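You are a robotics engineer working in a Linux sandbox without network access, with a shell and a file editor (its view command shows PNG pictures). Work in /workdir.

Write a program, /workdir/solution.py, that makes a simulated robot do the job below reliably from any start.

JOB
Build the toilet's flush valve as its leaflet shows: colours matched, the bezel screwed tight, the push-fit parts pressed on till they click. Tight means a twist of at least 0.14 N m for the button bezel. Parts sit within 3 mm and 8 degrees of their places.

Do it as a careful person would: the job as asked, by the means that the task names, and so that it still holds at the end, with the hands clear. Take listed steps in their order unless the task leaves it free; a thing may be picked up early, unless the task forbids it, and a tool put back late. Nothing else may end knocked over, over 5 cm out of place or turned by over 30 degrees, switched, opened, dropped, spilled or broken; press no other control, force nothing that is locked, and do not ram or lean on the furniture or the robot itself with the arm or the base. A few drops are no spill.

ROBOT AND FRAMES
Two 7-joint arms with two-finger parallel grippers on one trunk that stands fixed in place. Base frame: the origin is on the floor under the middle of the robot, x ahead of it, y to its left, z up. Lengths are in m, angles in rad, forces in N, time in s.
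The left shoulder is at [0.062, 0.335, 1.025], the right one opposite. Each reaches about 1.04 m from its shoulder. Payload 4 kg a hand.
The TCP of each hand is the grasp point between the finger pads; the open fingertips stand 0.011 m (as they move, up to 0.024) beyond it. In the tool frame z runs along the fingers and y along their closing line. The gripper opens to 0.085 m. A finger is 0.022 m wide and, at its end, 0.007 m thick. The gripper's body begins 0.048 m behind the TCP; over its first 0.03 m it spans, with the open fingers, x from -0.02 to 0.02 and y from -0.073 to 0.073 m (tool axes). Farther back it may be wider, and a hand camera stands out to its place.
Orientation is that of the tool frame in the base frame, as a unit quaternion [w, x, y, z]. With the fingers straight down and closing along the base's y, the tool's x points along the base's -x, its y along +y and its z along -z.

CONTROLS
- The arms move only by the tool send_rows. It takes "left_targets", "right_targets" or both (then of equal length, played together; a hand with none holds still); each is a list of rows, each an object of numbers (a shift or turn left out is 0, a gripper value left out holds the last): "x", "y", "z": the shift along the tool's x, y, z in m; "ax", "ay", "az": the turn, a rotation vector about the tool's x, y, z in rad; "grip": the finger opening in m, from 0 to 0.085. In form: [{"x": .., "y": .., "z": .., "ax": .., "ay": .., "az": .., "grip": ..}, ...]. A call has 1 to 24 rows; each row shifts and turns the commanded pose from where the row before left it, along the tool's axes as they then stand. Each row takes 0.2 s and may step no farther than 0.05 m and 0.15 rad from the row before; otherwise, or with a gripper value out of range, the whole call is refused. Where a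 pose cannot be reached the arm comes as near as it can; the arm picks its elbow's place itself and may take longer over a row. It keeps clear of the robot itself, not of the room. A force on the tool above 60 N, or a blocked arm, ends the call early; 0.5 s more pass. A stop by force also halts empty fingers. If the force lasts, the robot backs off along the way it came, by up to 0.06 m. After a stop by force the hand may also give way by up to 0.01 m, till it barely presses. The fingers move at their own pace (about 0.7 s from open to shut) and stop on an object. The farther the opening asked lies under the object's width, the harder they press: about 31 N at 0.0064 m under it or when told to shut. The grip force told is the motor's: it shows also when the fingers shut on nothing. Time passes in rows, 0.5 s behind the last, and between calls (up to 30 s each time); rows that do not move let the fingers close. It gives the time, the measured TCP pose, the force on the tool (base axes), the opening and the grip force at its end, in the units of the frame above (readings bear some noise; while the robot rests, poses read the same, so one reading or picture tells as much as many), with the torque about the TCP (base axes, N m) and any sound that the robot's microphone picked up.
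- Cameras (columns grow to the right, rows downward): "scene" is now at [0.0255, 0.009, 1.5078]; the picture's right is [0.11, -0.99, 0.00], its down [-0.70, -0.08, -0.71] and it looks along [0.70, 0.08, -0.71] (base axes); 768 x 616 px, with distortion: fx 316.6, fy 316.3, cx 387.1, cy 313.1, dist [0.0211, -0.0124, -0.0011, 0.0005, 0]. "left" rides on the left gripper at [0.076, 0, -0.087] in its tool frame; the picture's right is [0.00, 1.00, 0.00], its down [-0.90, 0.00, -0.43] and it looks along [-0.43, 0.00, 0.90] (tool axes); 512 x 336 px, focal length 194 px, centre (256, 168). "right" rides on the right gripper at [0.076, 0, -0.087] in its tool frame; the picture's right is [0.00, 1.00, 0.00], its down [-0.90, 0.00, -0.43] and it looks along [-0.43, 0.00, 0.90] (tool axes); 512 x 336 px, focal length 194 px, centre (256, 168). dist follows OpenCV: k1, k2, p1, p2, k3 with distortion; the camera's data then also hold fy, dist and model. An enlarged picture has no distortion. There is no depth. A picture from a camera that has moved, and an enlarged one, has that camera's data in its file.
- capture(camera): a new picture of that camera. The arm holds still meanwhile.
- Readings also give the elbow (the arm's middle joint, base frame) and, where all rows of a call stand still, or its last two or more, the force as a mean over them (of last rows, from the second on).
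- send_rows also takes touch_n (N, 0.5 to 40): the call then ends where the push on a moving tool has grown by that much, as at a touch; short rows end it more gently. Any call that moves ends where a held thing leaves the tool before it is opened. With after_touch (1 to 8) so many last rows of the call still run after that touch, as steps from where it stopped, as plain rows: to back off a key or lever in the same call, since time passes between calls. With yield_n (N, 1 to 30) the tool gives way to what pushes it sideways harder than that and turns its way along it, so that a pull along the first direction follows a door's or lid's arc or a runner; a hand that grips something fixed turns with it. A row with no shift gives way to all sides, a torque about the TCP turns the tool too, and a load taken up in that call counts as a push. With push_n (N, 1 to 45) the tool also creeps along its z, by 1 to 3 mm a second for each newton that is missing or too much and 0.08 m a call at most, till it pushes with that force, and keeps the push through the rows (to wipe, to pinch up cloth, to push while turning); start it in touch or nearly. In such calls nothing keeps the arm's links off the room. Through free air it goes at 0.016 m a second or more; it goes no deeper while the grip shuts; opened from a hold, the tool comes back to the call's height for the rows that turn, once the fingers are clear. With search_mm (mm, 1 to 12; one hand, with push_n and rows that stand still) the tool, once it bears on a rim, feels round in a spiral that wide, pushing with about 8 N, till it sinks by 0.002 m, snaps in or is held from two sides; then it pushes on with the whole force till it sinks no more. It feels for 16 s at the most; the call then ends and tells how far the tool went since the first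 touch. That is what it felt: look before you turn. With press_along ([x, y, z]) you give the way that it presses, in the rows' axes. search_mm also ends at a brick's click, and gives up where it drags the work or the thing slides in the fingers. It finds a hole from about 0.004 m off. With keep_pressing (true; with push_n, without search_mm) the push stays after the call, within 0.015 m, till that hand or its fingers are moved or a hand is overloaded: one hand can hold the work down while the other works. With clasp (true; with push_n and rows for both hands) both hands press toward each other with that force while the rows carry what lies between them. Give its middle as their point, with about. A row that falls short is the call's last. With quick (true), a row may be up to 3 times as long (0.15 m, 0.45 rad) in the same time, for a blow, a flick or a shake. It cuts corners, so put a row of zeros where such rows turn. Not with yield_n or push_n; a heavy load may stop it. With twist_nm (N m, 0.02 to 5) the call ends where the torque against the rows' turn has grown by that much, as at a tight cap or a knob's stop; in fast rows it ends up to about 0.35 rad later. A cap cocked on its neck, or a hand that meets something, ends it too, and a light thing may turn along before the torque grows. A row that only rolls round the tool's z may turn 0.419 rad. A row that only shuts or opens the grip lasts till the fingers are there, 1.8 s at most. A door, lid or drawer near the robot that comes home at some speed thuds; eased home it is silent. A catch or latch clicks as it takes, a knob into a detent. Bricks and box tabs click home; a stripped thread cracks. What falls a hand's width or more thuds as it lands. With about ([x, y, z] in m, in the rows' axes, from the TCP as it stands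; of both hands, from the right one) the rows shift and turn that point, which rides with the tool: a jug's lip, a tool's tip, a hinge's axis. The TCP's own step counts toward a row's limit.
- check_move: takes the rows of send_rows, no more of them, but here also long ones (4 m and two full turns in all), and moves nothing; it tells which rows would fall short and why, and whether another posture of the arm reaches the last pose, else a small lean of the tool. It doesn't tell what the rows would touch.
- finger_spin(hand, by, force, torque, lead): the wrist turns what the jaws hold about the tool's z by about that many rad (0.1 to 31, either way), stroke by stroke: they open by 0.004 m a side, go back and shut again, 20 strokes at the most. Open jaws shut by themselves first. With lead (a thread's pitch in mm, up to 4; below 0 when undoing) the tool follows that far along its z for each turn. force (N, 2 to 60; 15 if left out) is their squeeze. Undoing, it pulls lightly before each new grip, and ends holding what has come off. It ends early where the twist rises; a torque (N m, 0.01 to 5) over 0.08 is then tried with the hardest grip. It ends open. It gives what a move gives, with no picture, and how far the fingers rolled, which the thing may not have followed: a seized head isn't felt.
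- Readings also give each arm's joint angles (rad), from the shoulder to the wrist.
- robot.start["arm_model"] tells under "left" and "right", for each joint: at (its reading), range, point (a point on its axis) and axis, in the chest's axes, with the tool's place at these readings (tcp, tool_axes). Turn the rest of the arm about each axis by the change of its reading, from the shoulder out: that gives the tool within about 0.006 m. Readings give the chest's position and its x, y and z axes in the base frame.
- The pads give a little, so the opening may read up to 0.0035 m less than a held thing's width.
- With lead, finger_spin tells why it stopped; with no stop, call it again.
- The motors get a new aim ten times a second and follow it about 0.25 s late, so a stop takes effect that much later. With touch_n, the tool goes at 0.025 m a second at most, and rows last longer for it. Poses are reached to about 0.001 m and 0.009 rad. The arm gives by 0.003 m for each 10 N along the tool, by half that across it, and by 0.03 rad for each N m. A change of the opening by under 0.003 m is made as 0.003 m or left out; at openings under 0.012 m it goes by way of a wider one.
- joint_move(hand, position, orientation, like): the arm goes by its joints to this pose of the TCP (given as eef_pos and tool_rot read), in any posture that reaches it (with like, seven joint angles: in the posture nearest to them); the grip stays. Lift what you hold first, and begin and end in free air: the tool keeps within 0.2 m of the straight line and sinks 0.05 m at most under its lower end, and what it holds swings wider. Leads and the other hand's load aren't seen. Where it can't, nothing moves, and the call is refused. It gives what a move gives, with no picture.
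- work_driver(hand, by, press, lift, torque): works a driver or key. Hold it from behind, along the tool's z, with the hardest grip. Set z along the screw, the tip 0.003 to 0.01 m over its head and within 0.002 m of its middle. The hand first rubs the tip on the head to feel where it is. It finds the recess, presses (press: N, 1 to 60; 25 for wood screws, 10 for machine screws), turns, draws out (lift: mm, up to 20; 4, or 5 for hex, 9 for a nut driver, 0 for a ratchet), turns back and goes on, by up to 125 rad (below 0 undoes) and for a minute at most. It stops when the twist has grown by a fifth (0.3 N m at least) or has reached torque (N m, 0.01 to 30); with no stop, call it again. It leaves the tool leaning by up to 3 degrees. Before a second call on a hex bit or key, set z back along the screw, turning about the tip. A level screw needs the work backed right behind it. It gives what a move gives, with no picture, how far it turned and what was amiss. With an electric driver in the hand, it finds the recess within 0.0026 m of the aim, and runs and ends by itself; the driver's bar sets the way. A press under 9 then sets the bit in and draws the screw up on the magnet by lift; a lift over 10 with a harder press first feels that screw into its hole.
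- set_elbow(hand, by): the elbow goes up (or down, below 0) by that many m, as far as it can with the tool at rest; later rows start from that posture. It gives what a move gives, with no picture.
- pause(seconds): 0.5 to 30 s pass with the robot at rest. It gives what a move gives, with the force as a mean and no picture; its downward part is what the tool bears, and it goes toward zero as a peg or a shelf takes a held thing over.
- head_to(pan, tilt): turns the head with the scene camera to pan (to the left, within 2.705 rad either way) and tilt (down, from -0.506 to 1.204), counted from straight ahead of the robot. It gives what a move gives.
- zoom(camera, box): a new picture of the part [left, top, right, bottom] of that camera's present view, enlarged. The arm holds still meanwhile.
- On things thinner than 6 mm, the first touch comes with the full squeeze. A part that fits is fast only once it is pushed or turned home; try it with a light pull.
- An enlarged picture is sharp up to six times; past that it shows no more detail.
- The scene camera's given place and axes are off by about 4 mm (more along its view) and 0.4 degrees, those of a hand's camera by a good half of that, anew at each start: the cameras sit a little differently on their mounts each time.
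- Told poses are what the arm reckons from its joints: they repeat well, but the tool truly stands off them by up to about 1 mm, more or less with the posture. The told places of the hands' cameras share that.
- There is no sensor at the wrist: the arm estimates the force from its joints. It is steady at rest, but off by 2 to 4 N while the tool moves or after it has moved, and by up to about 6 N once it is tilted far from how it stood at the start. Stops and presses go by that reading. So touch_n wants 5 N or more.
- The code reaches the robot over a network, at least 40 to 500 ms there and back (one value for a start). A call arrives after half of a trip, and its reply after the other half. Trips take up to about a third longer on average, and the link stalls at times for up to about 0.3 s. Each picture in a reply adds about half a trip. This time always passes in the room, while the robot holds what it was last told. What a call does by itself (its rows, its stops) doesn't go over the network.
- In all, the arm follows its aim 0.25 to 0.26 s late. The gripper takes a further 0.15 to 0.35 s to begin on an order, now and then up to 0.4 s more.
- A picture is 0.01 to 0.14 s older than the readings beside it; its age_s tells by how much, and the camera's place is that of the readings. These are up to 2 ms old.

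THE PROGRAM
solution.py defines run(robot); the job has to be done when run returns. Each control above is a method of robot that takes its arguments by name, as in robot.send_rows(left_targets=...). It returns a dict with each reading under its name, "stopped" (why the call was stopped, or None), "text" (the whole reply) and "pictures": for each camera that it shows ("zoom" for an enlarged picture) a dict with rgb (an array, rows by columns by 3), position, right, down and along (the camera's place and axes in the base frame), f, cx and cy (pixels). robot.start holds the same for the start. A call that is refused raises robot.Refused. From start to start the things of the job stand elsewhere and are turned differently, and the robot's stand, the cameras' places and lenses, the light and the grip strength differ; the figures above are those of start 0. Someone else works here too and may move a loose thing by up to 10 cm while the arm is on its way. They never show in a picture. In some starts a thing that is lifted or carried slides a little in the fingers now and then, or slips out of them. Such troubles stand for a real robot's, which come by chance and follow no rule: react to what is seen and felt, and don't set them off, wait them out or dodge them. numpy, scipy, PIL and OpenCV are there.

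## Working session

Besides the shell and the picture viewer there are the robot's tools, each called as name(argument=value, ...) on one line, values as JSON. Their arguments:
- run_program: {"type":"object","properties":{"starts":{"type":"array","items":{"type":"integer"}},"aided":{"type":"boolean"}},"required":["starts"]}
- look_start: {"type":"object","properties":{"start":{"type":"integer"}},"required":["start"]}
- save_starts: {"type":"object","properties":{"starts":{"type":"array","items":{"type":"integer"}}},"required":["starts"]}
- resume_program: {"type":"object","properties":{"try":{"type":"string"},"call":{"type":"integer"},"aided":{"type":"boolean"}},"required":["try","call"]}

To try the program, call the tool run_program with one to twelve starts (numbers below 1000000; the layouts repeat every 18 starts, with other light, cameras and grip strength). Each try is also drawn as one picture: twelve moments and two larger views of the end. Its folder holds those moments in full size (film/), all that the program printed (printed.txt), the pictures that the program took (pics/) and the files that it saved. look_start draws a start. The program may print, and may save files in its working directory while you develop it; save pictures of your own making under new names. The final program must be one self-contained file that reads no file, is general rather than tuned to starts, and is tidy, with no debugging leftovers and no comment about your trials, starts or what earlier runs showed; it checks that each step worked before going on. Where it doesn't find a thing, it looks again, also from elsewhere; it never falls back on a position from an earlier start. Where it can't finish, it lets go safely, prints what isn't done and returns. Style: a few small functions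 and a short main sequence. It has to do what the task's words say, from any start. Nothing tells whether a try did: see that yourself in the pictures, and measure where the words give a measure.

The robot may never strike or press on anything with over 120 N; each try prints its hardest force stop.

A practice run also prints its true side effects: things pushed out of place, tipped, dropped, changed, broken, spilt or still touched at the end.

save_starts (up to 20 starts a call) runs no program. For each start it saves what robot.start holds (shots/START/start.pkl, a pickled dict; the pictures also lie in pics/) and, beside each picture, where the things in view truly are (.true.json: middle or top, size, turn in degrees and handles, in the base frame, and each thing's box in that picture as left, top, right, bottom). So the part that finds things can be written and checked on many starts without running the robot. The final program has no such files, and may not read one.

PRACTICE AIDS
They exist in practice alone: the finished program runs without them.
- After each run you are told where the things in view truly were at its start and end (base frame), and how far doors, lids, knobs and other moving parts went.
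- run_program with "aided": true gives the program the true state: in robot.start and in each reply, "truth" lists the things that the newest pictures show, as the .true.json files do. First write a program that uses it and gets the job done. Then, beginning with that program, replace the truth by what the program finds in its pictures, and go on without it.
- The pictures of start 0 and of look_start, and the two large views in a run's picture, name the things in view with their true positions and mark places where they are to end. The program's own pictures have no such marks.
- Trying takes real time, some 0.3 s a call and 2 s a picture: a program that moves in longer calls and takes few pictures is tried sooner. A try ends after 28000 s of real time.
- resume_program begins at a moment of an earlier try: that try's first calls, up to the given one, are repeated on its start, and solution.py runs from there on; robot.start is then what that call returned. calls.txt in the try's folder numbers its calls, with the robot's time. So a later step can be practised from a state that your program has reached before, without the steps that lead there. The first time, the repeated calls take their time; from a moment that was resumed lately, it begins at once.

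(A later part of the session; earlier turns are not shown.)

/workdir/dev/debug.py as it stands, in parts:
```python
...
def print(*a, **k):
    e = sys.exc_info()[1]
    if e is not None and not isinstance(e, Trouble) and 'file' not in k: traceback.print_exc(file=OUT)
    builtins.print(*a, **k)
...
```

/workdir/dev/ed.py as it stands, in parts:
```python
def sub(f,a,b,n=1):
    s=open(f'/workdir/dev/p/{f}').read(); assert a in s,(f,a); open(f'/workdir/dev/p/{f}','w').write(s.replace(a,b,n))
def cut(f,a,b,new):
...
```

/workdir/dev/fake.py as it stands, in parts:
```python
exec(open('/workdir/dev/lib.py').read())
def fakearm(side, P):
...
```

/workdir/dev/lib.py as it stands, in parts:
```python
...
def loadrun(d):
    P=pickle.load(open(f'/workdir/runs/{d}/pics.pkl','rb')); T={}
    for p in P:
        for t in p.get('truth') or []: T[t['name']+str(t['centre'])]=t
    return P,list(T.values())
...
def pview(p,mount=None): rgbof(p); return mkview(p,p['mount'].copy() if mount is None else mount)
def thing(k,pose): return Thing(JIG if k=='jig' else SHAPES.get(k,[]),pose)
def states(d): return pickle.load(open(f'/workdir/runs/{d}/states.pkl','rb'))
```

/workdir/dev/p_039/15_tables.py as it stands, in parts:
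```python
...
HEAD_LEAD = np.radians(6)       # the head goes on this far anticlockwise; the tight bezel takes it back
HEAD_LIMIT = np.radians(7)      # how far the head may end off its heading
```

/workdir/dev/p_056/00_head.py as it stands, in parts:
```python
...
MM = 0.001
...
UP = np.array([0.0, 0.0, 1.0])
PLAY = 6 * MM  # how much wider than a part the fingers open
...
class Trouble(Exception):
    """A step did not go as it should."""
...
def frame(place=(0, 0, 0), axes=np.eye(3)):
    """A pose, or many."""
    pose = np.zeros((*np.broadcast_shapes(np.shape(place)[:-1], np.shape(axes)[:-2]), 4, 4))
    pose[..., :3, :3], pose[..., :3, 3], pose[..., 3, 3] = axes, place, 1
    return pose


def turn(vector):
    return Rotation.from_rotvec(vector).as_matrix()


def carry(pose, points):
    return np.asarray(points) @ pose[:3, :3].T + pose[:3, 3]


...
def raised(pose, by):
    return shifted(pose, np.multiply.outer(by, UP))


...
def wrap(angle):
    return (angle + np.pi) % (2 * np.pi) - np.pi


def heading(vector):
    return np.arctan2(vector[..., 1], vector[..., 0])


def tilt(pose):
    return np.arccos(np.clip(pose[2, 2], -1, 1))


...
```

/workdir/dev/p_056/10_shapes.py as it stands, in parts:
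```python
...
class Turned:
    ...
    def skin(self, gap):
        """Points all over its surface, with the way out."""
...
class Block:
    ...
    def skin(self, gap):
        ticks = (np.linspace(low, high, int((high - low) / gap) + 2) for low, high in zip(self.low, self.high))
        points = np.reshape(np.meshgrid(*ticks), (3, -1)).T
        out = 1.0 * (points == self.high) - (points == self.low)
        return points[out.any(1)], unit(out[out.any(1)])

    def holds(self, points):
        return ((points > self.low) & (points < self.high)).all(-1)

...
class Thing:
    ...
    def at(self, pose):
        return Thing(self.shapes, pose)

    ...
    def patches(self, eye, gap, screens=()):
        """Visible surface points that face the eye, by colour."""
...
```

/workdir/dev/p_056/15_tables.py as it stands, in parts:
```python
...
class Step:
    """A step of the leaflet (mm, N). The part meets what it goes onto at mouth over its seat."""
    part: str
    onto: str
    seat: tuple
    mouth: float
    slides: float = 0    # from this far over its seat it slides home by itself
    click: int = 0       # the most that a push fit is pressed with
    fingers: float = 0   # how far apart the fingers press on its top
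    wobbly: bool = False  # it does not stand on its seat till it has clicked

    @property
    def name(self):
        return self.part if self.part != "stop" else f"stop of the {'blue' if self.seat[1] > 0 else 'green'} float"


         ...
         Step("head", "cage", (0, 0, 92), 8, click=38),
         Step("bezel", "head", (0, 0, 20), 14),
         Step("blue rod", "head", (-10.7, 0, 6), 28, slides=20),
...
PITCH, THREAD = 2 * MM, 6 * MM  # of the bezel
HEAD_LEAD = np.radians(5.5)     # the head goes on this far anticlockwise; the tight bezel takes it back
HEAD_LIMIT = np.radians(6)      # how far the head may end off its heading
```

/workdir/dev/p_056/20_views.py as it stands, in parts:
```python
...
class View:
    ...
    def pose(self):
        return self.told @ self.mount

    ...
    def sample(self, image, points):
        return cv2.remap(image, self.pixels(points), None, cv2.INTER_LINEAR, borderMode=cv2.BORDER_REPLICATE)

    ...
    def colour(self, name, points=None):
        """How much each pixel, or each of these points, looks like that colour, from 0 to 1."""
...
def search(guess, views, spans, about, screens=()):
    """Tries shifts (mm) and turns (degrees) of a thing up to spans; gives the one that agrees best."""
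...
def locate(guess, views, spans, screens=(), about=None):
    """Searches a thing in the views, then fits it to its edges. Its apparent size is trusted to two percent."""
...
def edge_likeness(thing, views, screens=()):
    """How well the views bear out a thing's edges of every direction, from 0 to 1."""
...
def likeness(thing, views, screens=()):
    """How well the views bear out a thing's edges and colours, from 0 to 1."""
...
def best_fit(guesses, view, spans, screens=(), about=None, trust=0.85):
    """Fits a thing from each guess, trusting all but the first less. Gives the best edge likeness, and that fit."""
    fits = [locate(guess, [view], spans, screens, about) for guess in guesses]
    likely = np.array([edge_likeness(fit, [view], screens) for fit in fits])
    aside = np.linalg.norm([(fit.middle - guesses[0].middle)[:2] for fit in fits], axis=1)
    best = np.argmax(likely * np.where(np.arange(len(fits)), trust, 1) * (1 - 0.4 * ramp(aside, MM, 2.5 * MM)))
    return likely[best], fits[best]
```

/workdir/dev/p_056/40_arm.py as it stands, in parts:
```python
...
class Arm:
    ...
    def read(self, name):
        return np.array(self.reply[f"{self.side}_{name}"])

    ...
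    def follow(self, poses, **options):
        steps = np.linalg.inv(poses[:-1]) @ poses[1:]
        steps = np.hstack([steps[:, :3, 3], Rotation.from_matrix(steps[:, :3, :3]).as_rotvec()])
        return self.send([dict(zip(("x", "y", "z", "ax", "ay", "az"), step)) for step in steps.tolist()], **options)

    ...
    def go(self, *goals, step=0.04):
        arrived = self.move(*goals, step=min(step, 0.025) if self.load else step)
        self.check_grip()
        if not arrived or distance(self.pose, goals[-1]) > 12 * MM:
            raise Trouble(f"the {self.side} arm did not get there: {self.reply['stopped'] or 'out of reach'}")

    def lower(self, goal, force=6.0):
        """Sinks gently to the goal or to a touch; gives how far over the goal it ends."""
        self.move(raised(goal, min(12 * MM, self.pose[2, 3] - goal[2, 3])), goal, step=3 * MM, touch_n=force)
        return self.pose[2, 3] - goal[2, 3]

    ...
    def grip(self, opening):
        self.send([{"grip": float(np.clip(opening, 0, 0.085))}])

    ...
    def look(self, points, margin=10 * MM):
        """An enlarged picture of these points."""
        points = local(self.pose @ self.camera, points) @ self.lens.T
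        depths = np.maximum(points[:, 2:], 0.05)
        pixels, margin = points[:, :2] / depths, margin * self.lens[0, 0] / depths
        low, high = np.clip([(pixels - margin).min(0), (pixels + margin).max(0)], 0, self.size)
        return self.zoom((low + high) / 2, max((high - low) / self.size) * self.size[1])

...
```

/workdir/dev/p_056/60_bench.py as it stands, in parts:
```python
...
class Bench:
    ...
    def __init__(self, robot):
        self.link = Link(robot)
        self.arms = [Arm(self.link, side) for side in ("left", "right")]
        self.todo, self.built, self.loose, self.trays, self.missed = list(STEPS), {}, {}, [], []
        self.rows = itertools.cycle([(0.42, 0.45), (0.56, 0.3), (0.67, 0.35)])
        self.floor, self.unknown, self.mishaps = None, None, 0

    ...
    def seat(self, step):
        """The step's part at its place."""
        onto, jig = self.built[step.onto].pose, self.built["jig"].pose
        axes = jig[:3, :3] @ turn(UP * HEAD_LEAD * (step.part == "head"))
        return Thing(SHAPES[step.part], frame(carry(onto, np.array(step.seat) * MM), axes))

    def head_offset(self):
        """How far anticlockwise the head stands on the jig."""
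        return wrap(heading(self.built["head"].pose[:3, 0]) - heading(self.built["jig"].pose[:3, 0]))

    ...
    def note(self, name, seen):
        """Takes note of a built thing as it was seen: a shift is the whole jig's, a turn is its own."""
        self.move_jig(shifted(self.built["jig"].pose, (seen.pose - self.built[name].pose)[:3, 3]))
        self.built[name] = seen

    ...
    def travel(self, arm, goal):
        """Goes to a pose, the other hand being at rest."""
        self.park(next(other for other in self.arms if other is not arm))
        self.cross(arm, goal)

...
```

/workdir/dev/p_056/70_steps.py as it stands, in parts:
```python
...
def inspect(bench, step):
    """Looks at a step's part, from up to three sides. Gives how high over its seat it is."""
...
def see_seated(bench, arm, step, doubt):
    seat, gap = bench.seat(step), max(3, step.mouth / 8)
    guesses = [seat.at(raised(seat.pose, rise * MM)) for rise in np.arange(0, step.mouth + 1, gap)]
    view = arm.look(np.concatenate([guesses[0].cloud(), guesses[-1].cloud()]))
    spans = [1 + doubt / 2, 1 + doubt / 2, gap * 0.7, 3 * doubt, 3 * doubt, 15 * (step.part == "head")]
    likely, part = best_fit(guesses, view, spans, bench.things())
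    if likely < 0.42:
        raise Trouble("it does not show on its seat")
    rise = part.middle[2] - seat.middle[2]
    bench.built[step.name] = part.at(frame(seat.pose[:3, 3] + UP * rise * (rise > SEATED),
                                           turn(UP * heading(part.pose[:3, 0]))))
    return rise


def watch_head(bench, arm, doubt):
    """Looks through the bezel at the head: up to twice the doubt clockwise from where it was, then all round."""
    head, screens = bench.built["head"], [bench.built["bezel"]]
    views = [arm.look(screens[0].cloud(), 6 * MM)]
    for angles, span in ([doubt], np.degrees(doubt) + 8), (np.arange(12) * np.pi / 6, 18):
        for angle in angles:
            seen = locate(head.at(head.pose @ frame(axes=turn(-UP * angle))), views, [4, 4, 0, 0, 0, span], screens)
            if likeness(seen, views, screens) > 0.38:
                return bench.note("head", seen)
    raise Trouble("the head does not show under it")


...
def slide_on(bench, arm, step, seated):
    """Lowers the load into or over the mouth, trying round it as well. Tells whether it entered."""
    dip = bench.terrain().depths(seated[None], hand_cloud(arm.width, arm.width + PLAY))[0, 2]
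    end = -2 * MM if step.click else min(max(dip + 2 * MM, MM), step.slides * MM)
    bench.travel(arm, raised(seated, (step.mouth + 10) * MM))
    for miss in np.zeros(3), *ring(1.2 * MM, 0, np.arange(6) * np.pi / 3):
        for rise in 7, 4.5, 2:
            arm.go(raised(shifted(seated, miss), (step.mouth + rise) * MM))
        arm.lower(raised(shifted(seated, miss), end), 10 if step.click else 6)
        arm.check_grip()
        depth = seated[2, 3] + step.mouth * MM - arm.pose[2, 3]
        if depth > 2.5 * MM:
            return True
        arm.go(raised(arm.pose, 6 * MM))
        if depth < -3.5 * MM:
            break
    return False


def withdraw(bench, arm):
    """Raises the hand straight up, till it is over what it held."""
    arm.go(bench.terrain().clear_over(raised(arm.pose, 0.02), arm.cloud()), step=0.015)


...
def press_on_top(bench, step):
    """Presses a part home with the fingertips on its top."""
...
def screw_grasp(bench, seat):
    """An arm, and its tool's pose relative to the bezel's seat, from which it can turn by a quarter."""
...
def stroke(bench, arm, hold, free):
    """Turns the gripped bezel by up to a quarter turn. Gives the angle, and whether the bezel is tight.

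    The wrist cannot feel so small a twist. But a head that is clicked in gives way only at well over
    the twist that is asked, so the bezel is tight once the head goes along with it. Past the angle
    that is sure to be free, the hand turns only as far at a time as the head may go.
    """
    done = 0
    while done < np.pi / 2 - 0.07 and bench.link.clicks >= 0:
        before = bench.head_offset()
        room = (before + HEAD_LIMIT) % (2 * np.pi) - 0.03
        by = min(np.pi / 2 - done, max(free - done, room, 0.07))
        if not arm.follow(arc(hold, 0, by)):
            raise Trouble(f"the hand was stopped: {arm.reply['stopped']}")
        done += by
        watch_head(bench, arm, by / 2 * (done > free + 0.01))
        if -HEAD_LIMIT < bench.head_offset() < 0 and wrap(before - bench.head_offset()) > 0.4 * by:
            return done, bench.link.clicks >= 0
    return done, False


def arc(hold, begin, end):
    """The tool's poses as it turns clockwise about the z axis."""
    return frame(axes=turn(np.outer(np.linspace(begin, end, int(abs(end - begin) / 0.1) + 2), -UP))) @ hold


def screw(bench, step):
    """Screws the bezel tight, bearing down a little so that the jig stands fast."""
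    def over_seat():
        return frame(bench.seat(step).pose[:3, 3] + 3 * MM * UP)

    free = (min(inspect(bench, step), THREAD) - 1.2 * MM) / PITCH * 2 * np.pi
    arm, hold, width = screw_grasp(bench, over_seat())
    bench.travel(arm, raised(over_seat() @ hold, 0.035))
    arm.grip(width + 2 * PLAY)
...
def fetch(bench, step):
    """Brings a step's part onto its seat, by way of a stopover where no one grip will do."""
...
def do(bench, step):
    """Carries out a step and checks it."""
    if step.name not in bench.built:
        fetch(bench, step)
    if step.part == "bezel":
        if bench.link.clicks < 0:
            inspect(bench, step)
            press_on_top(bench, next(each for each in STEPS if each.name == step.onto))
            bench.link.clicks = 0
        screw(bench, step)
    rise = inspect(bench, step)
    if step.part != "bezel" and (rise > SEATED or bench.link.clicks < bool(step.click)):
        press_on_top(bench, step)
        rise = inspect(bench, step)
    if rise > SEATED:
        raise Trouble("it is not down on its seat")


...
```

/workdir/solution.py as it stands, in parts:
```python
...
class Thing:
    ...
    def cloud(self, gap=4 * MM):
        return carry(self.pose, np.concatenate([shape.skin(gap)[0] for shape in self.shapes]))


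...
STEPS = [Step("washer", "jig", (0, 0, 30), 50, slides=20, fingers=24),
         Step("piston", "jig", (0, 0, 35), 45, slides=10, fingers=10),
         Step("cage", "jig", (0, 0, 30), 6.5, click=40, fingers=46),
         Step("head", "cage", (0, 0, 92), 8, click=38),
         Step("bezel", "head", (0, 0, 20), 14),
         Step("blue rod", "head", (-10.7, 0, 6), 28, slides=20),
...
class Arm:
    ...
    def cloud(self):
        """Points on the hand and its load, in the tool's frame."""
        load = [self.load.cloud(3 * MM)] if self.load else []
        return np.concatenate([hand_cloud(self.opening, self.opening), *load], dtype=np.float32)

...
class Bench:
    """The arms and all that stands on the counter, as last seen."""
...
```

```bash
cd /workdir; sed -n '/== bezel/,$p' runs/057_start8008/log.txt | cut -c1-200 | awk '/watch_head/{n++; if(n>6 && $0 !~ /like 0\.[3-9]/) next} {print}' | head -150
```

```text
== bezel call 252 cpu 111
    unwind left [-1.8  0.8 -2.5  1.9  0.8  1.5 -0.6] [-0.3 -0.4  0.2  1.9 -0.2  1.2  0.5] [0.337 0.421 1.168]
  plan 2.3 left aim[0.7 0.3 0. ] flaw 0.4 w0.057 
    pic56 look_over bezel like 0.70 moved [ 0.2  1.  -0. ] err[ 0.7 -0.8 -0.3] tilt 0.0/0
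  plan 2.3 left aim[0.7 0.3 0. ] flaw 0.4 w0.057 
    pic57 look_over bezel like 0.70 moved [ 0.   0.2 -0. ] err[ 0.7 -0.6 -0.3] tilt 0.0/0
    [264] t543 lower<take {'touch_n': 6.0} z28.4 w63.4 f[-0.6  1.   0.8] tq0.11 
    [265] t544 grip<close_on  z29.1 w57.8 f[-0.8  1.9  0.4] tq0.02 
    pic58 see_load bezel like 0.54 moved [ 0.8 -0.3 -0.1] err[ 0.5 -0.2  0.2] tilt 16.5/16
    pic59 see_jig jig like 0.52 moved [-0.3 -0.1 -0. ] err[ 0.4 -0.2  0.2] tilt 0.0/0 yaw -122.8/-123.0
    pic60 see_load bezel like 0.61 moved [-0.3 -0.5  0.1] err[ 0.2 -1.2 -0.1] tilt 1.3/1
    pic60 line_up head like 0.65 moved [ 0.3 -0.6  0. ] err[ 0.7 -0.8 -0.3] tilt 0.0/0 yaw -116.6/-116.0
  slide_on seated z167.2 aim[-1.62  0.29  0.01] mouth 14
    [279] t571 lower<slide_on {'touch_n': 6} z178.9 w57.8 f[-4.   1.7 -0.4] tq0.11 TOUCH row 5
    [284] t577 lower<slide_on {'touch_n': 6} z181.6 w57.8 f[-0.3 -0.7  0. ] tq0.22 TOUCH row 4
    [289] t582 lower<slide_on {'touch_n': 6} z181.5 w57.8 f[ 0.2 -0.3  0.4] tq0.01 TOUCH row 5
    [294] t588 lower<slide_on {'touch_n': 6} z179.4 w57.8 f[-0.9 -0.2 -0.1] tq-0.01 TOUCH row 5
    [299] t594 lower<slide_on {'touch_n': 6} z177.8 w57.8 f[-1.5 -0.2 -1.1] tq0.22 TOUCH row 5
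  in: True off [-1.2 -0.5 10.6]
    pic61 see_jig jig like 0.60 moved [0.5 1.7 0. ] err[ 0.2 -1.1  0.2] tilt 0.0/0 yaw -122.9/-123.0
    pic62 see_seated bezel like 0.36 moved [ 0.5 -0.6  8.6] err[ 0.7  1.3 -0.7] tilt 0.7/12
  TROUBLE 306 ['see_seated', 'inspect', 'inspect'] it does not show on its seat
    pic63 see_jig jig like 0.58 moved [ 0.3 -0.1  0. ] err[ 0.5 -1.1  0.2] tilt 0.0/0 yaw -123.1/-123.0
    pic64 see_seated bezel like 0.30 moved [-0.  -1.   8.9] err[ 0.4  0.9 -0.4] tilt 0.7/12
  TROUBLE 311 ['see_seated', 'inspect', 'inspect'] it does not show on its seat
    pic65 see_jig jig like 0.49 moved [-0.   0.2  0. ] err[ 0.5 -1.   0.2] tilt 0.0/0 yaw -122.8/-123.0
    pic66 see_seated bezel like 0.24 moved [-0.5 -0.5 -0.1] err[-0.   1.6 -9.4] tilt 4.1/12
  TROUBLE 316 ['see_seated', 'inspect', 'inspect'] it does not show on its seat
  TROUBLE 316 ['inspect', 'inspect', 'screw'] it is not on the jig
    unwind left [-2.2  0.7 -2.5  1.9  0.5  1.3 -0.3] [-0.3 -0.4  0.2  1.9 -0.2  1.2  0.5] [0.335 0.42  1.168]
    unwind right [-2.2  0.6 -2.5  1.9  0.6  1.3 -0.4] [-0.3 -0.4  0.2  1.9 -0.1  1.2  0.5] [ 0.338 -0.419  1.169]
    pic85 see_jig jig like 0.50 moved [-0.4  0.2  0. ] err[ 0.7 -0.2  0.2] tilt 0.0/0 yaw -123.0/-123.0
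    pic86 see_seated bezel like 0.28 moved [ 0.1 -1.1  9.9] err[0.8 1.7 0.6] tilt 0.9/12
  TROUBLE 385 ['see_seated', 'inspect', 'inspect'] it does not show on its seat
    pic87 see_jig jig like 0.45 moved [ 0.1 -0.2 -0. ] err[ 0.8 -0.4  0.2] tilt 0.0/0 yaw -123.1/-123.0
    pic88 see_seated bezel like 0.25 moved [ 0.5  0.9 -0.7] err[  1.3   3.4 -10. ] tilt 3.2/12
  TROUBLE 390 ['see_seated', 'inspect', 'inspect'] it does not show on its seat
    pic89 see_jig jig like 0.46 moved [-0.2  0.3  0. ] err[ 0.6 -0.1  0.2] tilt 0.0/0 yaw -123.1/-123.0
    pic90 see_seated bezel like 0.68 moved [-0.1 -3.2 10.7] err[ 0.4 -0.1  1.4] tilt 10.5/12
  rise 10.7
  stock err[ 0.6 -0.1  0.2] tilt 0.0/0 yaw -123.1/-123.0 []
== bezel call 395 cpu 155
    pic91 see_jig jig like 0.51 moved [-0.1 -0.2  0. ] err[ 0.4 -0.3  0.2] tilt 0.0/0 yaw -123.0/-123.0
    pic92 see_seated bezel like 0.26 moved [-0.3 -0.1 -0.1] err[ 0.2  2.5 -9.4] tilt 1.4/12
  TROUBLE 400 ['see_seated', 'inspect', 'inspect'] it does not show on its seat
    pic93 see_jig jig like 0.49 moved [-0.3 -0.1  0. ] err[ 0.1 -0.4  0.2] tilt 0.0/0 yaw -123.1/-123.0
    pic94 see_seated bezel like 0.31 moved [ 0.1 -0.3  0.1] err[ 0.1  2.3 -9.2] tilt 2.5/12
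  TROUBLE 405 ['see_seated', 'inspect', 'inspect'] it does not show on its seat
    pic95 see_jig jig like 0.51 moved [0.6 0.1 0. ] err[ 0.7 -0.3  0.2] tilt 0.0/0 yaw -123.1/-123.0
    pic96 see_seated bezel like 0.44 moved [-1.  -2.4 11.6] err[-0.3  0.5  2.3] tilt 7.3/12
  rise 11.6
    [413] t789 lower<screw {'touch_n': 6.0} z163.0 w69.3 f[-1.3  0.8  1.4] tq-0.10 
    turn 0 free offset 6.3 true [137.0, -117.0, -123.0] f[-1.  1.  2.]
    turn 90 free offset 6.1 true [46.0, -117.0, -123.0] f[-1.  4.  5.]
    turn 90 free offset 6.1 true [-45.0, -117.0, -123.0] f[-3. -1.  6.]
    turn 90 free offset 6.1 true [-134.0, -117.0, -123.0] f[-4.  2.  6.]
    turn 90 free offset 6.1 true [136.0, -117.0, -123.0] f[-5. -4.  6.]
    turn 90 free offset 6.2 true [46.0, -117.0, -123.0] f[-4. -2.  5.]
    turn 90 free offset 6.0 true [-44.0, -117.0, -123.0] f[-3. -2.  5.]
    turn 90 free offset 6.0 true [-134.0, -117.0, -123.0] f[-4. -5.  6.]
    turn 90 free offset 6.0 true [136.0, -117.0, -123.0] f[-4. -4.  4.]
    [483] t925 stroke<screw  z163.8 w56.8 f[-3.3 -1.   7.4] tq-0.29 heard: pop
    turn 90 free offset 6.5 true [45.0, -116.0, -123.0] f[-3. -1.  7.]
    [486] t929 grip<screw  z163.8 w68.6 f[-0.7  1.9  1.8] tq-0.31 heard: snap
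    turn 54 free offset 6.6 true [-8.0, -116.0, -123.0] f[-1. -3.  6.]
    pic108 watch_head head like 0.31 moved [0.3 0.4 0. ] err[ 0.6  1.3 -0.3] tilt 0.0/0 yaw -116.6/-116.0
    pic108 watch_head head like 0.31 moved [0.3 0.4 0. ] err[ 0.6  1.3 -0.3] tilt 0.0/0 yaw -116.6/-116.0
    pic108 watch_head head like 0.06 moved [ 0.9 -0.6 -0. ] err[ 1.2  0.3 -0.3] tilt 0.0/0 yaw -139.7/-116.0
    pic108 watch_head head like 0.06 moved [ 0.8 -0.9 -0. ] err[ 1.1 -0.  -0.3] tilt 0.0/0 yaw 179.1/-116.0
    pic108 watch_head head like 0.04 moved [ 0.7 -0.9 -0. ] err[ 1.   0.  -0.3] tilt 0.0/0 yaw 153.5/-116.0
    pic108 watch_head head like 0.04 moved [ 0.8 -0.7 -0. ] err[ 1.1  0.2 -0.3] tilt 0.0/0 yaw 125.9/-116.0
    pic127 see_jig jig like 0.52 moved [-0.3 -0.4  0. ] err[ 0.6 -0.6  0.2] tilt 0.0/0 yaw -123.0/-123.0
    pic128 see_seated bezel like 0.71 moved [-0.1  0.3  2.6] err[ 0.4 -0.3  0.3] tilt 0.6/0
  rise 2.6
  stock err[ 0.6 -0.6  0.2] tilt 0.0/0 yaw -123.0/-123.0 []
== bezel call 565 cpu 190
    pic129 see_jig jig like 0.65 moved [ 0.1  0.5 -0. ] err[ 0.7 -0.2  0.2] tilt 0.0/0 yaw -123.1/-123.0
    pic130 see_seated bezel like 0.72 moved [-0.3  0.2  2.7] err[0.3 0.1 0.4] tilt 0.6/0
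  rise 2.7
    [573] t1090 lower<screw {'touch_n': 6.0} z163.5 w68.6 f[-0.9  2.   1.1] tq-0.05 
    turn 0 free offset 6.6 true [-19.0, -116.0, -123.0] f[-1.  2.  1.]
    turn 90 free offset 6.6 true [-109.0, -116.0, -123.0] f[-6.  0.  7.]
    turn 90 free offset 6.6 true [162.0, -116.0, -123.0] f[0. 2. 4.]
    turn 90 free offset 6.4 true [72.0, -116.0, -123.0] f[0. 2. 5.]
    turn 11  offset 6.5 true [62.0, -117.0, -123.0] f[-0.  2.  5.]
    turn 11  offset 5.1 true [51.0, -118.0, -123.0] f[-0.  3.  6.]
    turn 9  offset 2.7 true [41.0, -121.0, -123.0] f[1. 1. 6.]
    turn 7  offset -4.0 true [35.0, -127.0, -123.0] f[3. 2. 6.]
    pic139 see_jig jig like 0.53 moved [-0.   1.8  0. ] err[ 0.9 -0.5  0.2] tilt 0.0/0 yaw -123.0/-123.0
    pic140 see_seated bezel like 0.66 moved [0.4 0.3 0.5] err[ 1.2 -0.2  0.2] tilt 0.3/0
  rise 0.5
```

```bash
cd /workdir; cat > /tmp/w.py <<'E'
exec(open('/workdir/dev/lib.py').read())
import os
for d in sys.argv[1:]:
    P,_=loadrun(d); out=[]
    for i,p in enumerate(P):
        if 'watch_head' not in p['kind'] or not p['fits']: continue
        k,g,r,sc=p['fits'][0]; v=pview(p); S=[thing(*s) for s in sc]; h=thing(k,r)
        e=edge_likeness(h,[v],S); l=likeness(h,[v],S)
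        cols={n:v.colour(n,pts[v.holds(pts)])[0].mean() for n,pts in h.patches(v.eye,4*MM,(v.hand,*S)).items()}
        out.append((l,e,i,cols))
    out.sort(key=first); print(d,len(out),' | '.join(f"pic{i} l{l:.2f} e{e:.2f} "+','.join(f'{n[:3]}{c:.2f}' for n,c in cs.items()) for l,e,i,cs in out[:2]))
E
OMP_NUM_THREADS=1 python /tmp/w.py 057_start8008 $(ls runs | grep -E "^(054|050|048|047|041)")
```

```text
057_start8008 20 pic108 l0.31 e0.61 bla0.48,blu0.49,gre0.20 | pic138 l0.55 e0.55 bla0.80,blu1.00,gre1.00
041_start0 34 pic101 l0.65 e0.65 bla0.86,blu1.00,gre1.00 | pic119 l0.66 e0.66 bla0.86,blu1.00,gre1.00
041_start10 30 pic94 l0.64 e0.64 bla0.91,blu1.00,gre1.00 | pic72 l0.65 e0.65 bla0.89,blu1.00,gre1.00
041_start17 31 pic103 l0.64 e0.64 bla0.96,blu1.00,gre1.00 | pic118 l0.65 e0.65 bla0.92,blu1.00,gre1.00
041_start9 33 pic87 l0.57 e0.57 bla0.87,blu1.00,gre1.00 | pic77 l0.59 e0.59 bla0.86,blu1.00,gre1.00
047_start20 41 pic129 l0.64 e0.64 bla0.85,blu1.00,gre1.00 | pic119 l0.64 e0.64 bla0.82,blu0.99,gre1.00
047_start25 36 pic64 l0.66 e0.66 bla0.82,blu1.00,gre1.00 | pic65 l0.67 e0.67 bla0.81,blu1.00,gre1.00
047_start29 29 pic104 l0.56 e0.56 bla0.90,blu1.00,gre1.00 | pic118 l0.58 e0.58 bla0.91,blu1.00,gre1.00
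047_start31 35 pic88 l0.58 e0.58 bla0.90,blu1.00,gre1.00 | pic64 l0.59 e0.59 bla0.90,blu1.00,gre1.00
047_start48 63 pic65 l0.66 e0.66 bla0.77,blu1.00,gre1.00 | pic72 l0.66 e0.66 bla0.79,blu1.00,gre1.00
048_start19 37 pic101 l0.47 e0.47 bla0.93,blu1.00,gre1.00 | pic110 l0.48 e0.48 bla0.90,blu1.00,gre1.00
048_start21 27 pic81 l0.52 e0.52 bla0.89,blu1.00,gre1.00 | pic87 l0.53 e0.53 bla0.89,blu1.00,gre1.00
048_start22 35 pic86 l0.64 e0.64 bla0.86,blu1.00,gre1.00 | pic89 l0.64 e0.64 bla0.90,blu1.00,gre1.00
048_start23 36 pic90 l0.60 e0.60 bla0.84,blu1.00,gre1.00 | pic72 l0.61 e0.61 bla0.84,blu1.00,gre1.00
048_start42 36 pic68 l0.60 e0.67 bla0.76,blu0.44,gre0.97 | pic64 l0.60 e0.67 bla0.82,blu0.44,gre0.91
050_start26 37 pic104 l0.59 e0.59 bla0.90,blu1.00,gre1.00 | pic112 l0.60 e0.60 bla0.85,blu1.00,gre1.00
050_start32 36 pic92 l0.56 e0.56 bla0.87,blu1.00,gre1.00 | pic63 l0.56 e0.56 bla0.93,blu1.00,gre0.95
050_start33 33 pic88 l0.59 e0.59 bla0.90,blu1.00,gre1.00 | pic89 l0.59 e0.59 bla0.89,blu1.00,gre1.00
050_start52 36 pic97 l0.66 e0.66 bla0.79,blu1.00,gre1.00 | pic64 l0.66 e0.66 bla0.87,blu1.00,gre0.94
050_start84 20 pic119 l0.05 e0.22 bla0.73,blu0.17,gre0.04 | pic113 l0.72 e0.72 bla0.76,blu0.95,gre0.93
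054_start102 35 pic63 l0.61 e0.61 bla0.85,blu1.00,gre1.00 | pic88 l0.68 e0.68 bla0.76,blu0.99,gre0.96
054_start103 42 pic65 l0.54 e0.54 bla0.90,blu1.00,gre0.97 | pic94 l0.60 e0.60 bla0.88,blu1.00,gre1.00
054_start104 67 pic73 l0.51 e0.51 bla0.91,blu1.00,gre1.00 | pic68 l0.51 e0.51 bla0.92,blu1.00,gre1.00
054_start33 35 pic89 l0.67 e0.67 bla0.89,blu1.00,gre0.89 | pic115 l0.68 e0.68 bla0.90,blu1.00,gre1.00
054_start84 37 pic87 l0.70 e0.70 bla0.66,blu0.98,gre0.85 | pic92 l0.70 e0.70 bla0.68,blu0.88,gre0.92
```

```bash
cd /workdir; cat > /tmp/w2.py <<'E'
exec(open('/workdir/dev/lib.py').read())
def contrast(head, view):
    patches = head.patches(view.eye, 4 * MM)
    blue, green = (view.sample(view.image, patches[name][None])[0].mean(0) for name in ("blue", "green"))
    return (blue - green) @ [0, -1, 1]
for d in sys.argv[1:]:
    P,_=loadrun(d); W=[(i,p) for i,p in enumerate(P) if 'watch_head' in p['kind'] and p['fits']]
    cs=[]
    for i,p in W:
        k,g,r,sc=p['fits'][0]; cs.append(contrast(thing(k,r),pview(p)))
    i,p=W[int(np.argmin(cs))]; k,g,r,sc=p['fits'][0]; v=pview(p); S=[thing(*s) for s in sc]; h=thing(k,r); o=[]
    for a in np.arange(12)*np.pi/6:
        s=locate(h.at(h.pose@frame(axes=turn(-UP*a))),[v],[4,4,0,0,0,18],S); o.append(f"{np.degrees(wrap(heading(s.pose[:3,0])-heading(h.pose[:3,0]))):.0f}:{edge_likeness(s,[v],S):.2f}/{contrast(s,v):.2f}")
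    print(d,i,np.round(np.percentile(cs,[0,50]),2),*o)
E
OMP_NUM_THREADS=1 python /tmp/w2.py 057_start8008 048_start42 048_start19 054_start84 054_start104 041_start9 047_start29 050_start32 054_start33
```

```text
057_start8008 108 [0.18 0.36] 0:0.61/0.18 -23:0.38/0.12 -64:0.26/0.05 -90:0.26/0.00 -117:0.26/-0.04 -157:0.30/-0.08 180:0.51/-0.18 157:0.24/-0.07 113:0.23/-0.03 90:0.24/0.00 56:0.26/0.04 27:0.29/0.07
048_start42 66 [0.21 0.36] 0:0.69/0.21 -14:0.43/0.12 -54:0.31/0.05 -89:0.31/0.02 -113:0.31/-0.05 -160:0.33/-0.08 180:0.56/-0.21 158:0.32/-0.07 120:0.29/-0.06 89:0.32/0.00 62:0.30/0.05 22:0.35/0.08
048_start19 90 [0.36 0.44] -0:0.59/0.36 -22:0.34/0.25 -57:0.33/0.09 -91:0.36/0.01 -118:0.29/-0.10 -162:0.36/-0.11 -179:0.47/-0.36 162:0.34/-0.12 117:0.29/-0.08 86:0.29/0.04 59:0.31/0.10 22:0.36/0.11
054_start84 75 [0.22 0.29] 0:0.76/0.22 -25:0.44/0.15 -65:0.30/0.06 -92:0.29/-0.01 -118:0.28/-0.05 -157:0.35/-0.08 180:0.60/-0.21 157:0.31/-0.08 122:0.28/-0.05 87:0.29/0.02 54:0.29/0.04 27:0.32/0.09
054_start104 64 [0.34 0.45] -0:0.53/0.34 -18:0.33/0.25 -67:0.25/0.07 -94:0.24/0.04 -119:0.23/-0.07 -167:0.32/-0.24 180:0.45/-0.34 166:0.35/-0.25 117:0.25/-0.09 84:0.24/0.03 67:0.27/0.07 22:0.34/0.24
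041_start9 78 [0.42 0.49] 0:0.59/0.42 -20:0.32/0.25 -55:0.25/0.09 -93:0.27/0.02 -112:0.29/-0.08 -168:0.33/-0.29 -180:0.48/-0.42 161:0.31/-0.14 115:0.26/-0.09 95:0.27/-0.00 60:0.25/0.09 20:0.32/0.15
047_start29 118 [0.43 0.51] -0:0.58/0.43 -20:0.37/0.26 -64:0.18/0.09 -90:0.25/0.03 -116:0.22/-0.09 -169:0.36/-0.28 180:0.58/-0.42 170:0.38/-0.27 112:0.25/-0.06 93:0.27/0.01 62:0.20/0.09 18:0.32/0.26
050_start32 63 [0.37 0.47] 0:0.57/0.37 -22:0.33/0.24 -67:0.24/0.08 -90:0.28/0.04 -115:0.30/-0.09 -163:0.33/-0.12 -180:0.50/-0.36 165:0.30/-0.12 117:0.28/-0.09 83:0.29/0.04 61:0.26/0.10 19:0.31/0.14
054_start33 106 [0.43 0.48] 0:0.71/0.43 -20:0.34/0.14 -74:0.31/0.04 -93:0.29/0.00 -115:0.30/-0.09 -163:0.34/-0.14 -180:0.62/-0.43 163:0.35/-0.15 116:0.31/-0.09 91:0.30/0.02 70:0.30/0.06 22:0.37/0.27
```

```bash
cd /workdir; cat > /tmp/w3.py <<'E'
exec(open('/workdir/dev/lib.py').read())
P,_=loadrun('057_start8008')
for i in 62,64,66,86,88,90,92,94,96:
    p=P[i]; k,g,r,sc=p['fits'][0]; v=pview(p); S=[thing(*s) for s in sc]; seat=thing(k,g); o=[]
    T=[t for t in p['truth'] if t['name']=='button bezel'][0]
    guesses = [seat.at(raised(seat.pose, rise * MM)) for rise in np.arange(0, 15, 3)]
    for a,b in (2.5,9),(2.5,7.5),(3.5,15),(3.5,12):
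        t=time.time(); l,f=best_fit(guesses,v,[a,a,2.1,b,b,0],S)
        o.append(f"l{l:.2f} t{np.degrees(tilt(f.pose)):.0f} e{np.linalg.norm(f.middle-T['centre'])*1e3:.1f}")
    print(i,' | '.join(o),round(time.time()-t,1))
E
OMP_NUM_THREADS=1 python /tmp/w3.py
```

```text
62 l0.48 t8 e2.9 | l0.41 t3 e5.2 | l0.67 t11 e1.0 | l0.67 t11 e1.0 0.6
64 l0.41 t7 e1.1 | l0.32 t1 e1.3 | l0.64 t12 e1.7 | l0.63 t12 e1.6 0.6
66 l0.26 t4 e8.1 | l0.25 t4 e8.1 | l0.53 t10 e3.8 | l0.56 t10 e3.8 0.4
86 l0.68 t12 e2.4 | l0.43 t8 e4.2 | l0.59 t12 e2.2 | l0.60 t12 e2.2 0.6
88 l0.51 t11 e2.7 | l0.30 t6 e6.2 | l0.64 t12 e2.3 | l0.63 t12 e2.3 0.5
90 l0.68 t11 e2.8 | l0.34 t1 e8.4 | l0.66 t11 e3.4 | l0.67 t11 e3.4 0.6
92 l0.70 t12 e2.6 | l0.27 t6 e4.6 | l0.66 t13 e2.2 | l0.67 t13 e2.2 0.5
94 l0.26 t6 e8.8 | l0.31 t7 e6.3 | l0.63 t12 e2.2 | l0.63 t11 e2.2 0.4
96 l0.29 t6 e7.9 | l0.34 t1 e3.9 | l0.58 t12 e3.9 | l0.58 t12 e3.9 0.6
```

```bash
cd /workdir; cat dev/absent.py; grep -l "absent\|ABSENT" runs/*/solution.py 2>/dev/null | head; cat > /tmp/w4.py <<'E'
exec(open('/workdir/dev/lib.py').read())
# absent test: for each step, pictures of the valve taken before the part went on (see_jig in line_up, and the previous step's inspect)
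res={}
for d in sys.argv[1:]:
    P,_=loadrun(d); St=states(d); keys=sorted(k for k in St if k!='unknown')
    for si,step in enumerate(STEPS):
        ks=[k for k in keys if St[k]['todo'] and St[k]['todo'][0]==si]
        if not ks or si==0: continue
        s=St[ks[0]]; built={k:thing(*v) for k,v in s['built'].items()}
        if step.name in built: continue
        b=Bench.__new__(Bench); b.built=built; seat=b.seat(step); gap=max(3,step.mouth/8)
        guesses=[seat.at(raised(seat.pose,r*MM)) for r in np.arange(0,step.mouth+1,gap)]
        W=[p for p in P if p['tag']==STEPS[si-1].name and 'inspect' in p['kind']][-2:]
        for p in W:
            v=pview(p)
            if v.holds(guesses[0].cloud()).mean()<0.9: continue
            o=[best_fit(guesses,v,[a,a,gap*.7,t,t,15*(step.part=='head')],list(built.values()))[0] for a,t in ((2.5,9),(3.5,14))]
            res.setdefault(step.name,[]).append(o)
for k,v in res.items(): print(k,len(v),np.round(np.max(v,0),2),np.round(np.mean(v,0),2))
E
OMP_NUM_THREADS=1 timeout 550 python /tmp/w4.py 054_start84 054_start33 054_start104 054_start103 048_start42
```

```text
_do2 = do
def do(bench, step):
    if step.name not in bench.built and not bench.mishaps and step.part in ('washer', 'piston', 'cage', 'head', 'bezel', 'large button', 'green float', 'stop', 'funnel', 'tube'):
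        say('== ABSENT', step.name)
        with suppress(Trouble):
            inspect(bench, step); say('  FALSE POSITIVE'); del bench.built[step.name]
    _do2(bench, step)
runs/032_start0/solution.py
runs/032_start1/solution.py
runs/032_start14/solution.py
runs/032_start3/solution.py
runs/032_start6/solution.py
piston 10 [0.36 0.35] [0.26 0.28]
cage 10 [0.16 0.13] [0.1  0.11]
head 8 [0.32 0.32] [0.17 0.18]
bezel 9 [0.25 0.27] [0.22 0.21]
blue rod 10 [0.28 0.29] [0.16 0.2 ]
green rod 6 [0.29 0.39] [0.15 0.19]
large button 6 [0.21 0.32] [0.13 0.25]
small button 7 [0.18 0.26] [0.16 0.2 ]
blue float 5 [0.12 0.15] [0.06 0.1 ]
green float 9 [0.14 0.15] [0.09 0.11]
stop of the blue float 5 [0.13 0.15] [0.06 0.07]
stop of the green float 4 [0.15 0.24] [0.08 0.13]
funnel 5 [0.22 0.23] [0.14 0.14]
tube 1 [0.12 0.11] [0.12 0.11]
```

```bash
cd /workdir; cat > /tmp/e2.py <<'E'
exec(open('/workdir/dev/ed.py').read())
f='70_steps.py'
sub(f,'''    spans = [1 + doubt / 2, 1 + doubt / 2, gap * 0.7,''','''    doubt *= 1.6 if step.part == "bezel" else 1  # it may sit cocked
    spans = [1 + doubt / 2, 1 + doubt / 2, gap * 0.7,''')
s=open('/workdir/dev/p/'+f).read()
def swap(a,b,new):
    global s
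    i=s.index(a); j=s.index(b,i); s=s[:i]+new+s[j:]
swap('def watch_head','# ---','''def rings_match(head, view):
    """Whether the head's blue ring looks bluer than its green one, as it does even in glare."""
    rings = (carry(head.pose, shape.skin(4 * MM)[0]) for shape in head.shapes[1:])
    blue, green = (view.sample(view.image, points[None])[0].mean(0) for points in rings)
    return (blue - green) @ [0, -1, 1] > 0.04


def watch_head(bench, arm, doubt):
    """Looks through the bezel at the head: up to twice the doubt clockwise from where it was, then all round."""
    head, screens = bench.built["head"], [bench.built["bezel"]]
    view, best = arm.look(screens[0].cloud(), 6 * MM), (0, head)
    for angle, span in (doubt, np.degrees(doubt) + 8), *((k * np.pi / 6, 18) for k in range(12)):
        seen = locate(head.at(head.pose @ frame(axes=turn(-UP * angle))), [view], [4, 4, 0, 0, 0, span], screens)
        best = max(best, (edge_likeness(seen, [view], screens) * rings_match(seen, view), seen), key=first)
        if best[0] > 0.5:
            break
    if best[0] < 0.35:
        raise Trouble("the head does not show under it")
    bench.note("head", best[1])


''')
s=s.replace("        if depth > 2.5 * MM:\n            return True","        if depth > step.enters * MM:\n            return True")
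s=s.replace("room = (before + HEAD_LIMIT) % (2 * np.pi) - 0.03","room = (before + HEAD_LIMIT) % (2 * np.pi) - 0.047")
swap('def screw(bench','# ---','''def clasp_bezel(arm, hold, width):
    """Grips the bezel and bears down a little, so that the jig stands fast."""
    arm.go(hold)
    arm.grip(width - 8 * MM)
    if abs(arm.opening - width) > 4.5 * MM:
        raise Trouble("the fingers do not hold it")
    arm.follow(np.array([hold, raised(hold, -3 * MM)]))


def screw(bench, step, free):
    """Screws the bezel on, stroke by stroke, till it is tight and the head stands at its heading."""
    def over_seat():
        return frame(bench.seat(step).pose[:3, 3] + 3 * MM * UP)

    arm, hold, width = screw_grasp(bench, over_seat())
    bench.travel(arm, raised(over_seat() @ hold, 0.035))
    arm.grip(width + 2 * PLAY)
    arm.lower(over_seat() @ hold)
    watch_head(bench, arm, 0)
    offsets, done = [bench.head_offset()], 0
    while not (bench.tight and abs(offsets[-1]) < HEAD_LIMIT):
        if len(offsets) > 24:
            raise Trouble("it does not get tight")
        arm.go(*over_seat() @ arc(hold, done, 0)[1:])
        clasp_bezel(arm, over_seat() @ hold, width)
        done, bench.tight = stroke(bench, arm, hold, free)
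        arm.grip(width + 2 * PLAY)
        offsets.append(bench.head_offset())
        free -= done
        if bench.link.clicks < 0:
            raise Trouble("the head has come loose")
    withdraw(bench, arm)
    if np.ptp(np.unwrap(offsets)) > 0.35:
        raise Trouble("the head went far round, and the jig may have turned along")


def tighten(bench, step, fresh):
    """Tightens the bezel on a head that is clicked in. Only a freshly placed one is sure of its free turns."""
    if bench.link.clicks < 0:
        inspect(bench, step)
        press_on_top(bench, next(each for each in STEPS if each.name == step.onto))
        bench.link.clicks = 0
    free = (min(inspect(bench, step), THREAD) - 1.2 * MM) / PITCH * 2 * np.pi
    screw(bench, step, free if fresh else 0)


''')
swap('''    if step.name not in bench.built:
        fetch(bench, step)''','''    rise = inspect(bench, step)
    if step.part != "bezel"''','''    fresh = step.name not in bench.built
    if fresh:
        fetch(bench, step)
    if step.part == "bezel":
        tighten(bench, step, fresh)
''')
open('/workdir/dev/p/'+f,'w').write(s)
sub('60_bench.py','self.floor, self.unknown, self.mishaps = None, None, 0','self.floor, self.unknown, self.mishaps, self.tight = None, None, 0, False')
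sub('15_tables.py','''    slides: float = 0    # from this far over its seat it slides home by itself
    click: int = 0       # the most that a push fit is pressed with
    fingers: float = 0   # how far apart the fingers press on its top
''','''    enters: float = 2.5   # once it has sunk this far past the mouth, it is on its way
    slides: float = 0     # from this far over its seat it slides home by itself
    click: int = 0        # the most that a push fit is pressed with
    fingers: float = 0    # how far apart the fingers press on its top
''')
sub('15_tables.py','(0, 0, 20), 14),','(0, 0, 20), 14, enters=5.5),')
sub('15_tables.py','HEAD_LIMIT = np.radians(6) ','HEAD_LIMIT = np.radians(7) ')
E
python /tmp/e2.py; diff -r dev/p dev/p_056 | grep -c '^[<>]'; sed -n '/^def stroke/,/^def clear_away/p' dev/p/70_steps.py; grep -h "in: True" -B3 runs/0{41,47,48,50,54}*/log.txt | grep -A3 "mouth 14" | grep "in: True" | awk '{print $NF}' | tr -d ']' | sort -n | tr '\n' ' '
```

```text
98
def stroke(bench, arm, hold, free):
    """Turns the gripped bezel by up to a quarter turn. Gives the angle, and whether the bezel is tight.

    The wrist cannot feel so small a twist. But a head that is clicked in gives way only at well over
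    the twist that is asked, so the bezel is tight once the head goes along with it. Past the angle
    that is sure to be free, the hand turns only as far at a time as the head may go.
    """
    done = 0
    while done < np.pi / 2 - 0.07 and bench.link.clicks >= 0:
        before = bench.head_offset()
        room = (before + HEAD_LIMIT) % (2 * np.pi) - 0.047
        by = min(np.pi / 2 - done, max(free - done, room, 0.07))
        if not arm.follow(arc(hold, 0, by)):
            raise Trouble(f"the hand was stopped: {arm.reply['stopped']}")
        done += by
        watch_head(bench, arm, by / 2 * (done > free + 0.01))
        if -HEAD_LIMIT < bench.head_offset() < 0 and wrap(before - bench.head_offset()) > 0.4 * by:
            return done, bench.link.clicks >= 0
    return done, False


def arc(hold, begin, end):
    """The tool's poses as it turns clockwise about the z axis."""
    return frame(axes=turn(np.outer(np.linspace(begin, end, int(abs(end - begin) / 0.1) + 2), -UP))) @ hold


def clasp_bezel(arm, hold, width):
    """Grips the bezel and bears down a little, so that the jig stands fast."""
    arm.go(hold)
    arm.grip(width - 8 * MM)
    if abs(arm.opening - width) > 4.5 * MM:
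        raise Trouble("the fingers do not hold it")
    arm.follow(np.array([hold, raised(hold, -3 * MM)]))


def screw(bench, step, free):
    """Screws the bezel on, stroke by stroke, till it is tight and the head stands at its heading."""
    def over_seat():
        return frame(bench.seat(step).pose[:3, 3] + 3 * MM * UP)

    arm, hold, width = screw_grasp(bench, over_seat())
    bench.travel(arm, raised(over_seat() @ hold, 0.035))
    arm.grip(width + 2 * PLAY)
    arm.lower(over_seat() @ hold)
    watch_head(bench, arm, 0)
    offsets, done = [bench.head_offset()], 0
    while not (bench.tight and abs(offsets[-1]) < HEAD_LIMIT):
        if len(offsets) > 24:
            raise Trouble("it does not get tight")
        arm.go(*over_seat() @ arc(hold, done, 0)[1:])
        clasp_bezel(arm, over_seat() @ hold, width)
        done, bench.tight = stroke(bench, arm, hold, free)
        arm.grip(width + 2 * PLAY)
        offsets.append(bench.head_offset())
        free -= done
        if bench.link.clicks < 0:
            raise Trouble("the head has come loose")
    withdraw(bench, arm)
    if np.ptp(np.unwrap(offsets)) > 0.35:
        raise Trouble("the head went far round, and the jig may have turned along")


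def tighten(bench, step, fresh):
    """Tightens the bezel on a head that is clicked in. Only a freshly placed one is sure of its free turns."""
    if bench.link.clicks < 0:
        inspect(bench, step)
        press_on_top(bench, next(each for each in STEPS if each.name == step.onto))
        bench.link.clicks = 0
    free = (min(inspect(bench, step), THREAD) - 1.2 * MM) / PITCH * 2 * np.pi
    screw(bench, step, free if fresh else 0)


# ------------------------------------------------------------------------------------- the job

def fetch(bench, step):
    """Brings a step's part onto its seat, by way of a stopover where no one grip will do."""
    for _ in range(3):
        for arm in bench.arms:
            bench.park(arm)
        plan = take(bench, step)
        if plan.stopover is None:
            return put(bench, plan.arm, step)
        set_down(bench, plan.arm, step, plan.stopover @ best_spin(bench, plan.arm, step, plan.stopover))
    raise Trouble("no grip brings it to its seat")


def do(bench, step):
    """Carries out a step and checks it."""
    fresh = step.name not in bench.built
    if fresh:
        fetch(bench, step)
    if step.part == "bezel":
        tighten(bench, step, fresh)
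    rise = inspect(bench, step)
    if step.part != "bezel" and (rise > SEATED or bench.link.clicks < bool(step.click)):
        press_on_top(bench, step)
        rise = inspect(bench, step)
    if rise > SEATED:
        raise Trouble("it is not down on its seat")


def clear_away(bench, step):
 5.9 6.1 6.1 6.2 6.2 6.2 6.2 6.2 6.2 6.3 6.3 6.3 6.3 6.3 6.3 6.4 6.4 6.4 6.4 6.5 6.6 6.7 7.1 
```

```bash
cd /workdir; head -3 runs/046_start9/log.txt | cut -c1-200; grep -n "turn [0-9]" runs/041_start9/log.txt | tail -6 | cut -c1-150; grep -n "^==" runs/041_start9/log.txt | sed -n 5,7p; sed -n '460,466p' runs/046_start9/calls.txt; for r in 041_start0 041_start10 041_start17 047_start20 047_start25 047_start29 047_start31 047_start48 048_start19 048_start21 048_start22 048_start23 048_start42 050_start26 050_start32 050_start33 050_start52; do echo -n "$r: "; grep "turn [0-9]" runs/$r/log.txt | tail -6 | python -c "
import sys,re
o=[]
for l in sys.stdin:
    b,h,j=eval(re.search(r'true (\[.*?\])',l).group(1)); o.append((int(re.search(r'turn (\d+)',l).group(1)),(b-h+180)%360-180,(h-j+180)%360-180))
print(*[f'by{a} rel{r-o[-1][1]:.0f} h{h:.0f};' for a,r,h in o])"; done
```

```text
    [463] t704 lower<_run {'touch_n': 6.0} z166.8 w69.1 f[ 0.7 -1.9  0.7] tq0.25 
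0.1 2 [('outlet', 73.0), ('e cage', 70.0), ('e head', 67.0), (' bezel', 68.0)] [0.31 0.19 0.29]
   released [0.27 0.19 0.18] [('outlet', 73.0), ('e cage', 70.0), ('e head', 67.0), (' bezel', 68.0)]
119:    turn 10  offset 5.5 true [125.0, 79.0, 73.0] f[ 2. -3.  3.]
120:    turn 10  offset 5.7 true [115.0, 79.0, 73.0] f[ 0. -2.  5.]
121:    turn 10  offset 5.8 true [105.0, 79.0, 73.0] f[ 1. -2.  5.]
122:    turn 10  offset 4.9 true [95.0, 78.0, 73.0] f[ 0. -3.  4.]
123:    turn 9  offset 2.8 true [86.0, 76.0, 73.0] f[-0. -3.  4.]
124:    turn 7  offset -0.4 true [79.0, 73.0, 73.0] f[ 1. -2.  4.]
73:== bezel call 250 cpu 114
128:== blue rod call 456 cpu 129
145:== green rod call 490 cpu 136
460 697.2 s capture
461 700.6 s send_rows
462 701.4 s send_rows
463 704.4 s send_rows
464 705.1 s send_rows
465 707.2 s send_rows
466 708.0 s send_rows
041_start0: by10 rel31 h6; by10 rel21 h6; by10 rel11 h6; by9 rel5 h3; by6 rel2 h0; by4 rel0 h-2;
041_start10: by15 rel42 h10; by15 rel27 h10; by15 rel14 h9; by13 rel5 h4; by9 rel0 h1; by5 rel0 h-3;
041_start17: by11 rel37 h7; by12 rel25 h7; by11 rel16 h6; by10 rel7 h4; by9 rel2 h1; by6 rel0 h-3;
047_start20: by7 rel24 h4; by7 rel17 h4; by7 rel10 h3; by7 rel5 h2; by6 rel1 h1; by5 rel0 h-3;
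047_start25: by9 rel-335 h6; by9 rel-343 h5; by9 rel7 h5; by5 rel3 h4; by8 rel-1 h1; by5 rel0 h-4;
047_start29: by13 rel44 h9; by13 rel31 h9; by13 rel19 h8; by12 rel9 h6; by10 rel4 h2; by7 rel0 h-1;
047_start31: by9 rel29 h4; by9 rel21 h4; by9 rel12 h4; by9 rel5 h3; by4 rel3 h1; by6 rel0 h-2;
047_start48: by4 rel14 h0; by4 rel11 h0; by4 rel7 h-1; by4 rel4 h-2; by4 rel1 h-3; by4 rel0 h-6;
048_start19: by8 rel27 h5; by10 rel18 h5; by7 rel11 h4; by8 rel5 h2; by7 rel0 h0; by5 rel0 h-4;
048_start21: by14 rel56 h10; by14 rel42 h10; by14 rel28 h10; by14 rel15 h9; by14 rel3 h7; by12 rel0 h-1;
048_start22: by9 rel-327 h5; by9 rel-336 h5; by9 rel16 h5; by9 rel8 h4; by8 rel2 h2; by6 rel0 h-1;
048_start23: by9 rel29 h6; by9 rel20 h6; by9 rel12 h5; by6 rel7 h4; by8 rel1 h3; by6 rel0 h0;
048_start42: by9 rel28 h5; by9 rel19 h5; by9 rel12 h4; by9 rel3 h4; by8 rel-1 h0; by5 rel0 h-5;
050_start26: by8 rel30 h4; by8 rel22 h4; by8 rel13 h4; by8 rel7 h2; by7 rel3 h0; by4 rel0 h-2;
050_start32: by10 rel21 h5; by9 rel13 h4; by9 rel6 h2; by5 rel3 h0; by5 rel1 h-2; by4 rel0 h-5;
050_start33: by10 rel42 h5; by10 rel32 h5; by10 rel22 h5; by10 rel12 h5; by10 rel3 h4; by8 rel0 h0;
050_start52: by9 rel31 h5; by9 rel23 h5; by9 rel14 h5; by7 rel8 h4; by8 rel3 h2; by6 rel0 h-1;
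```

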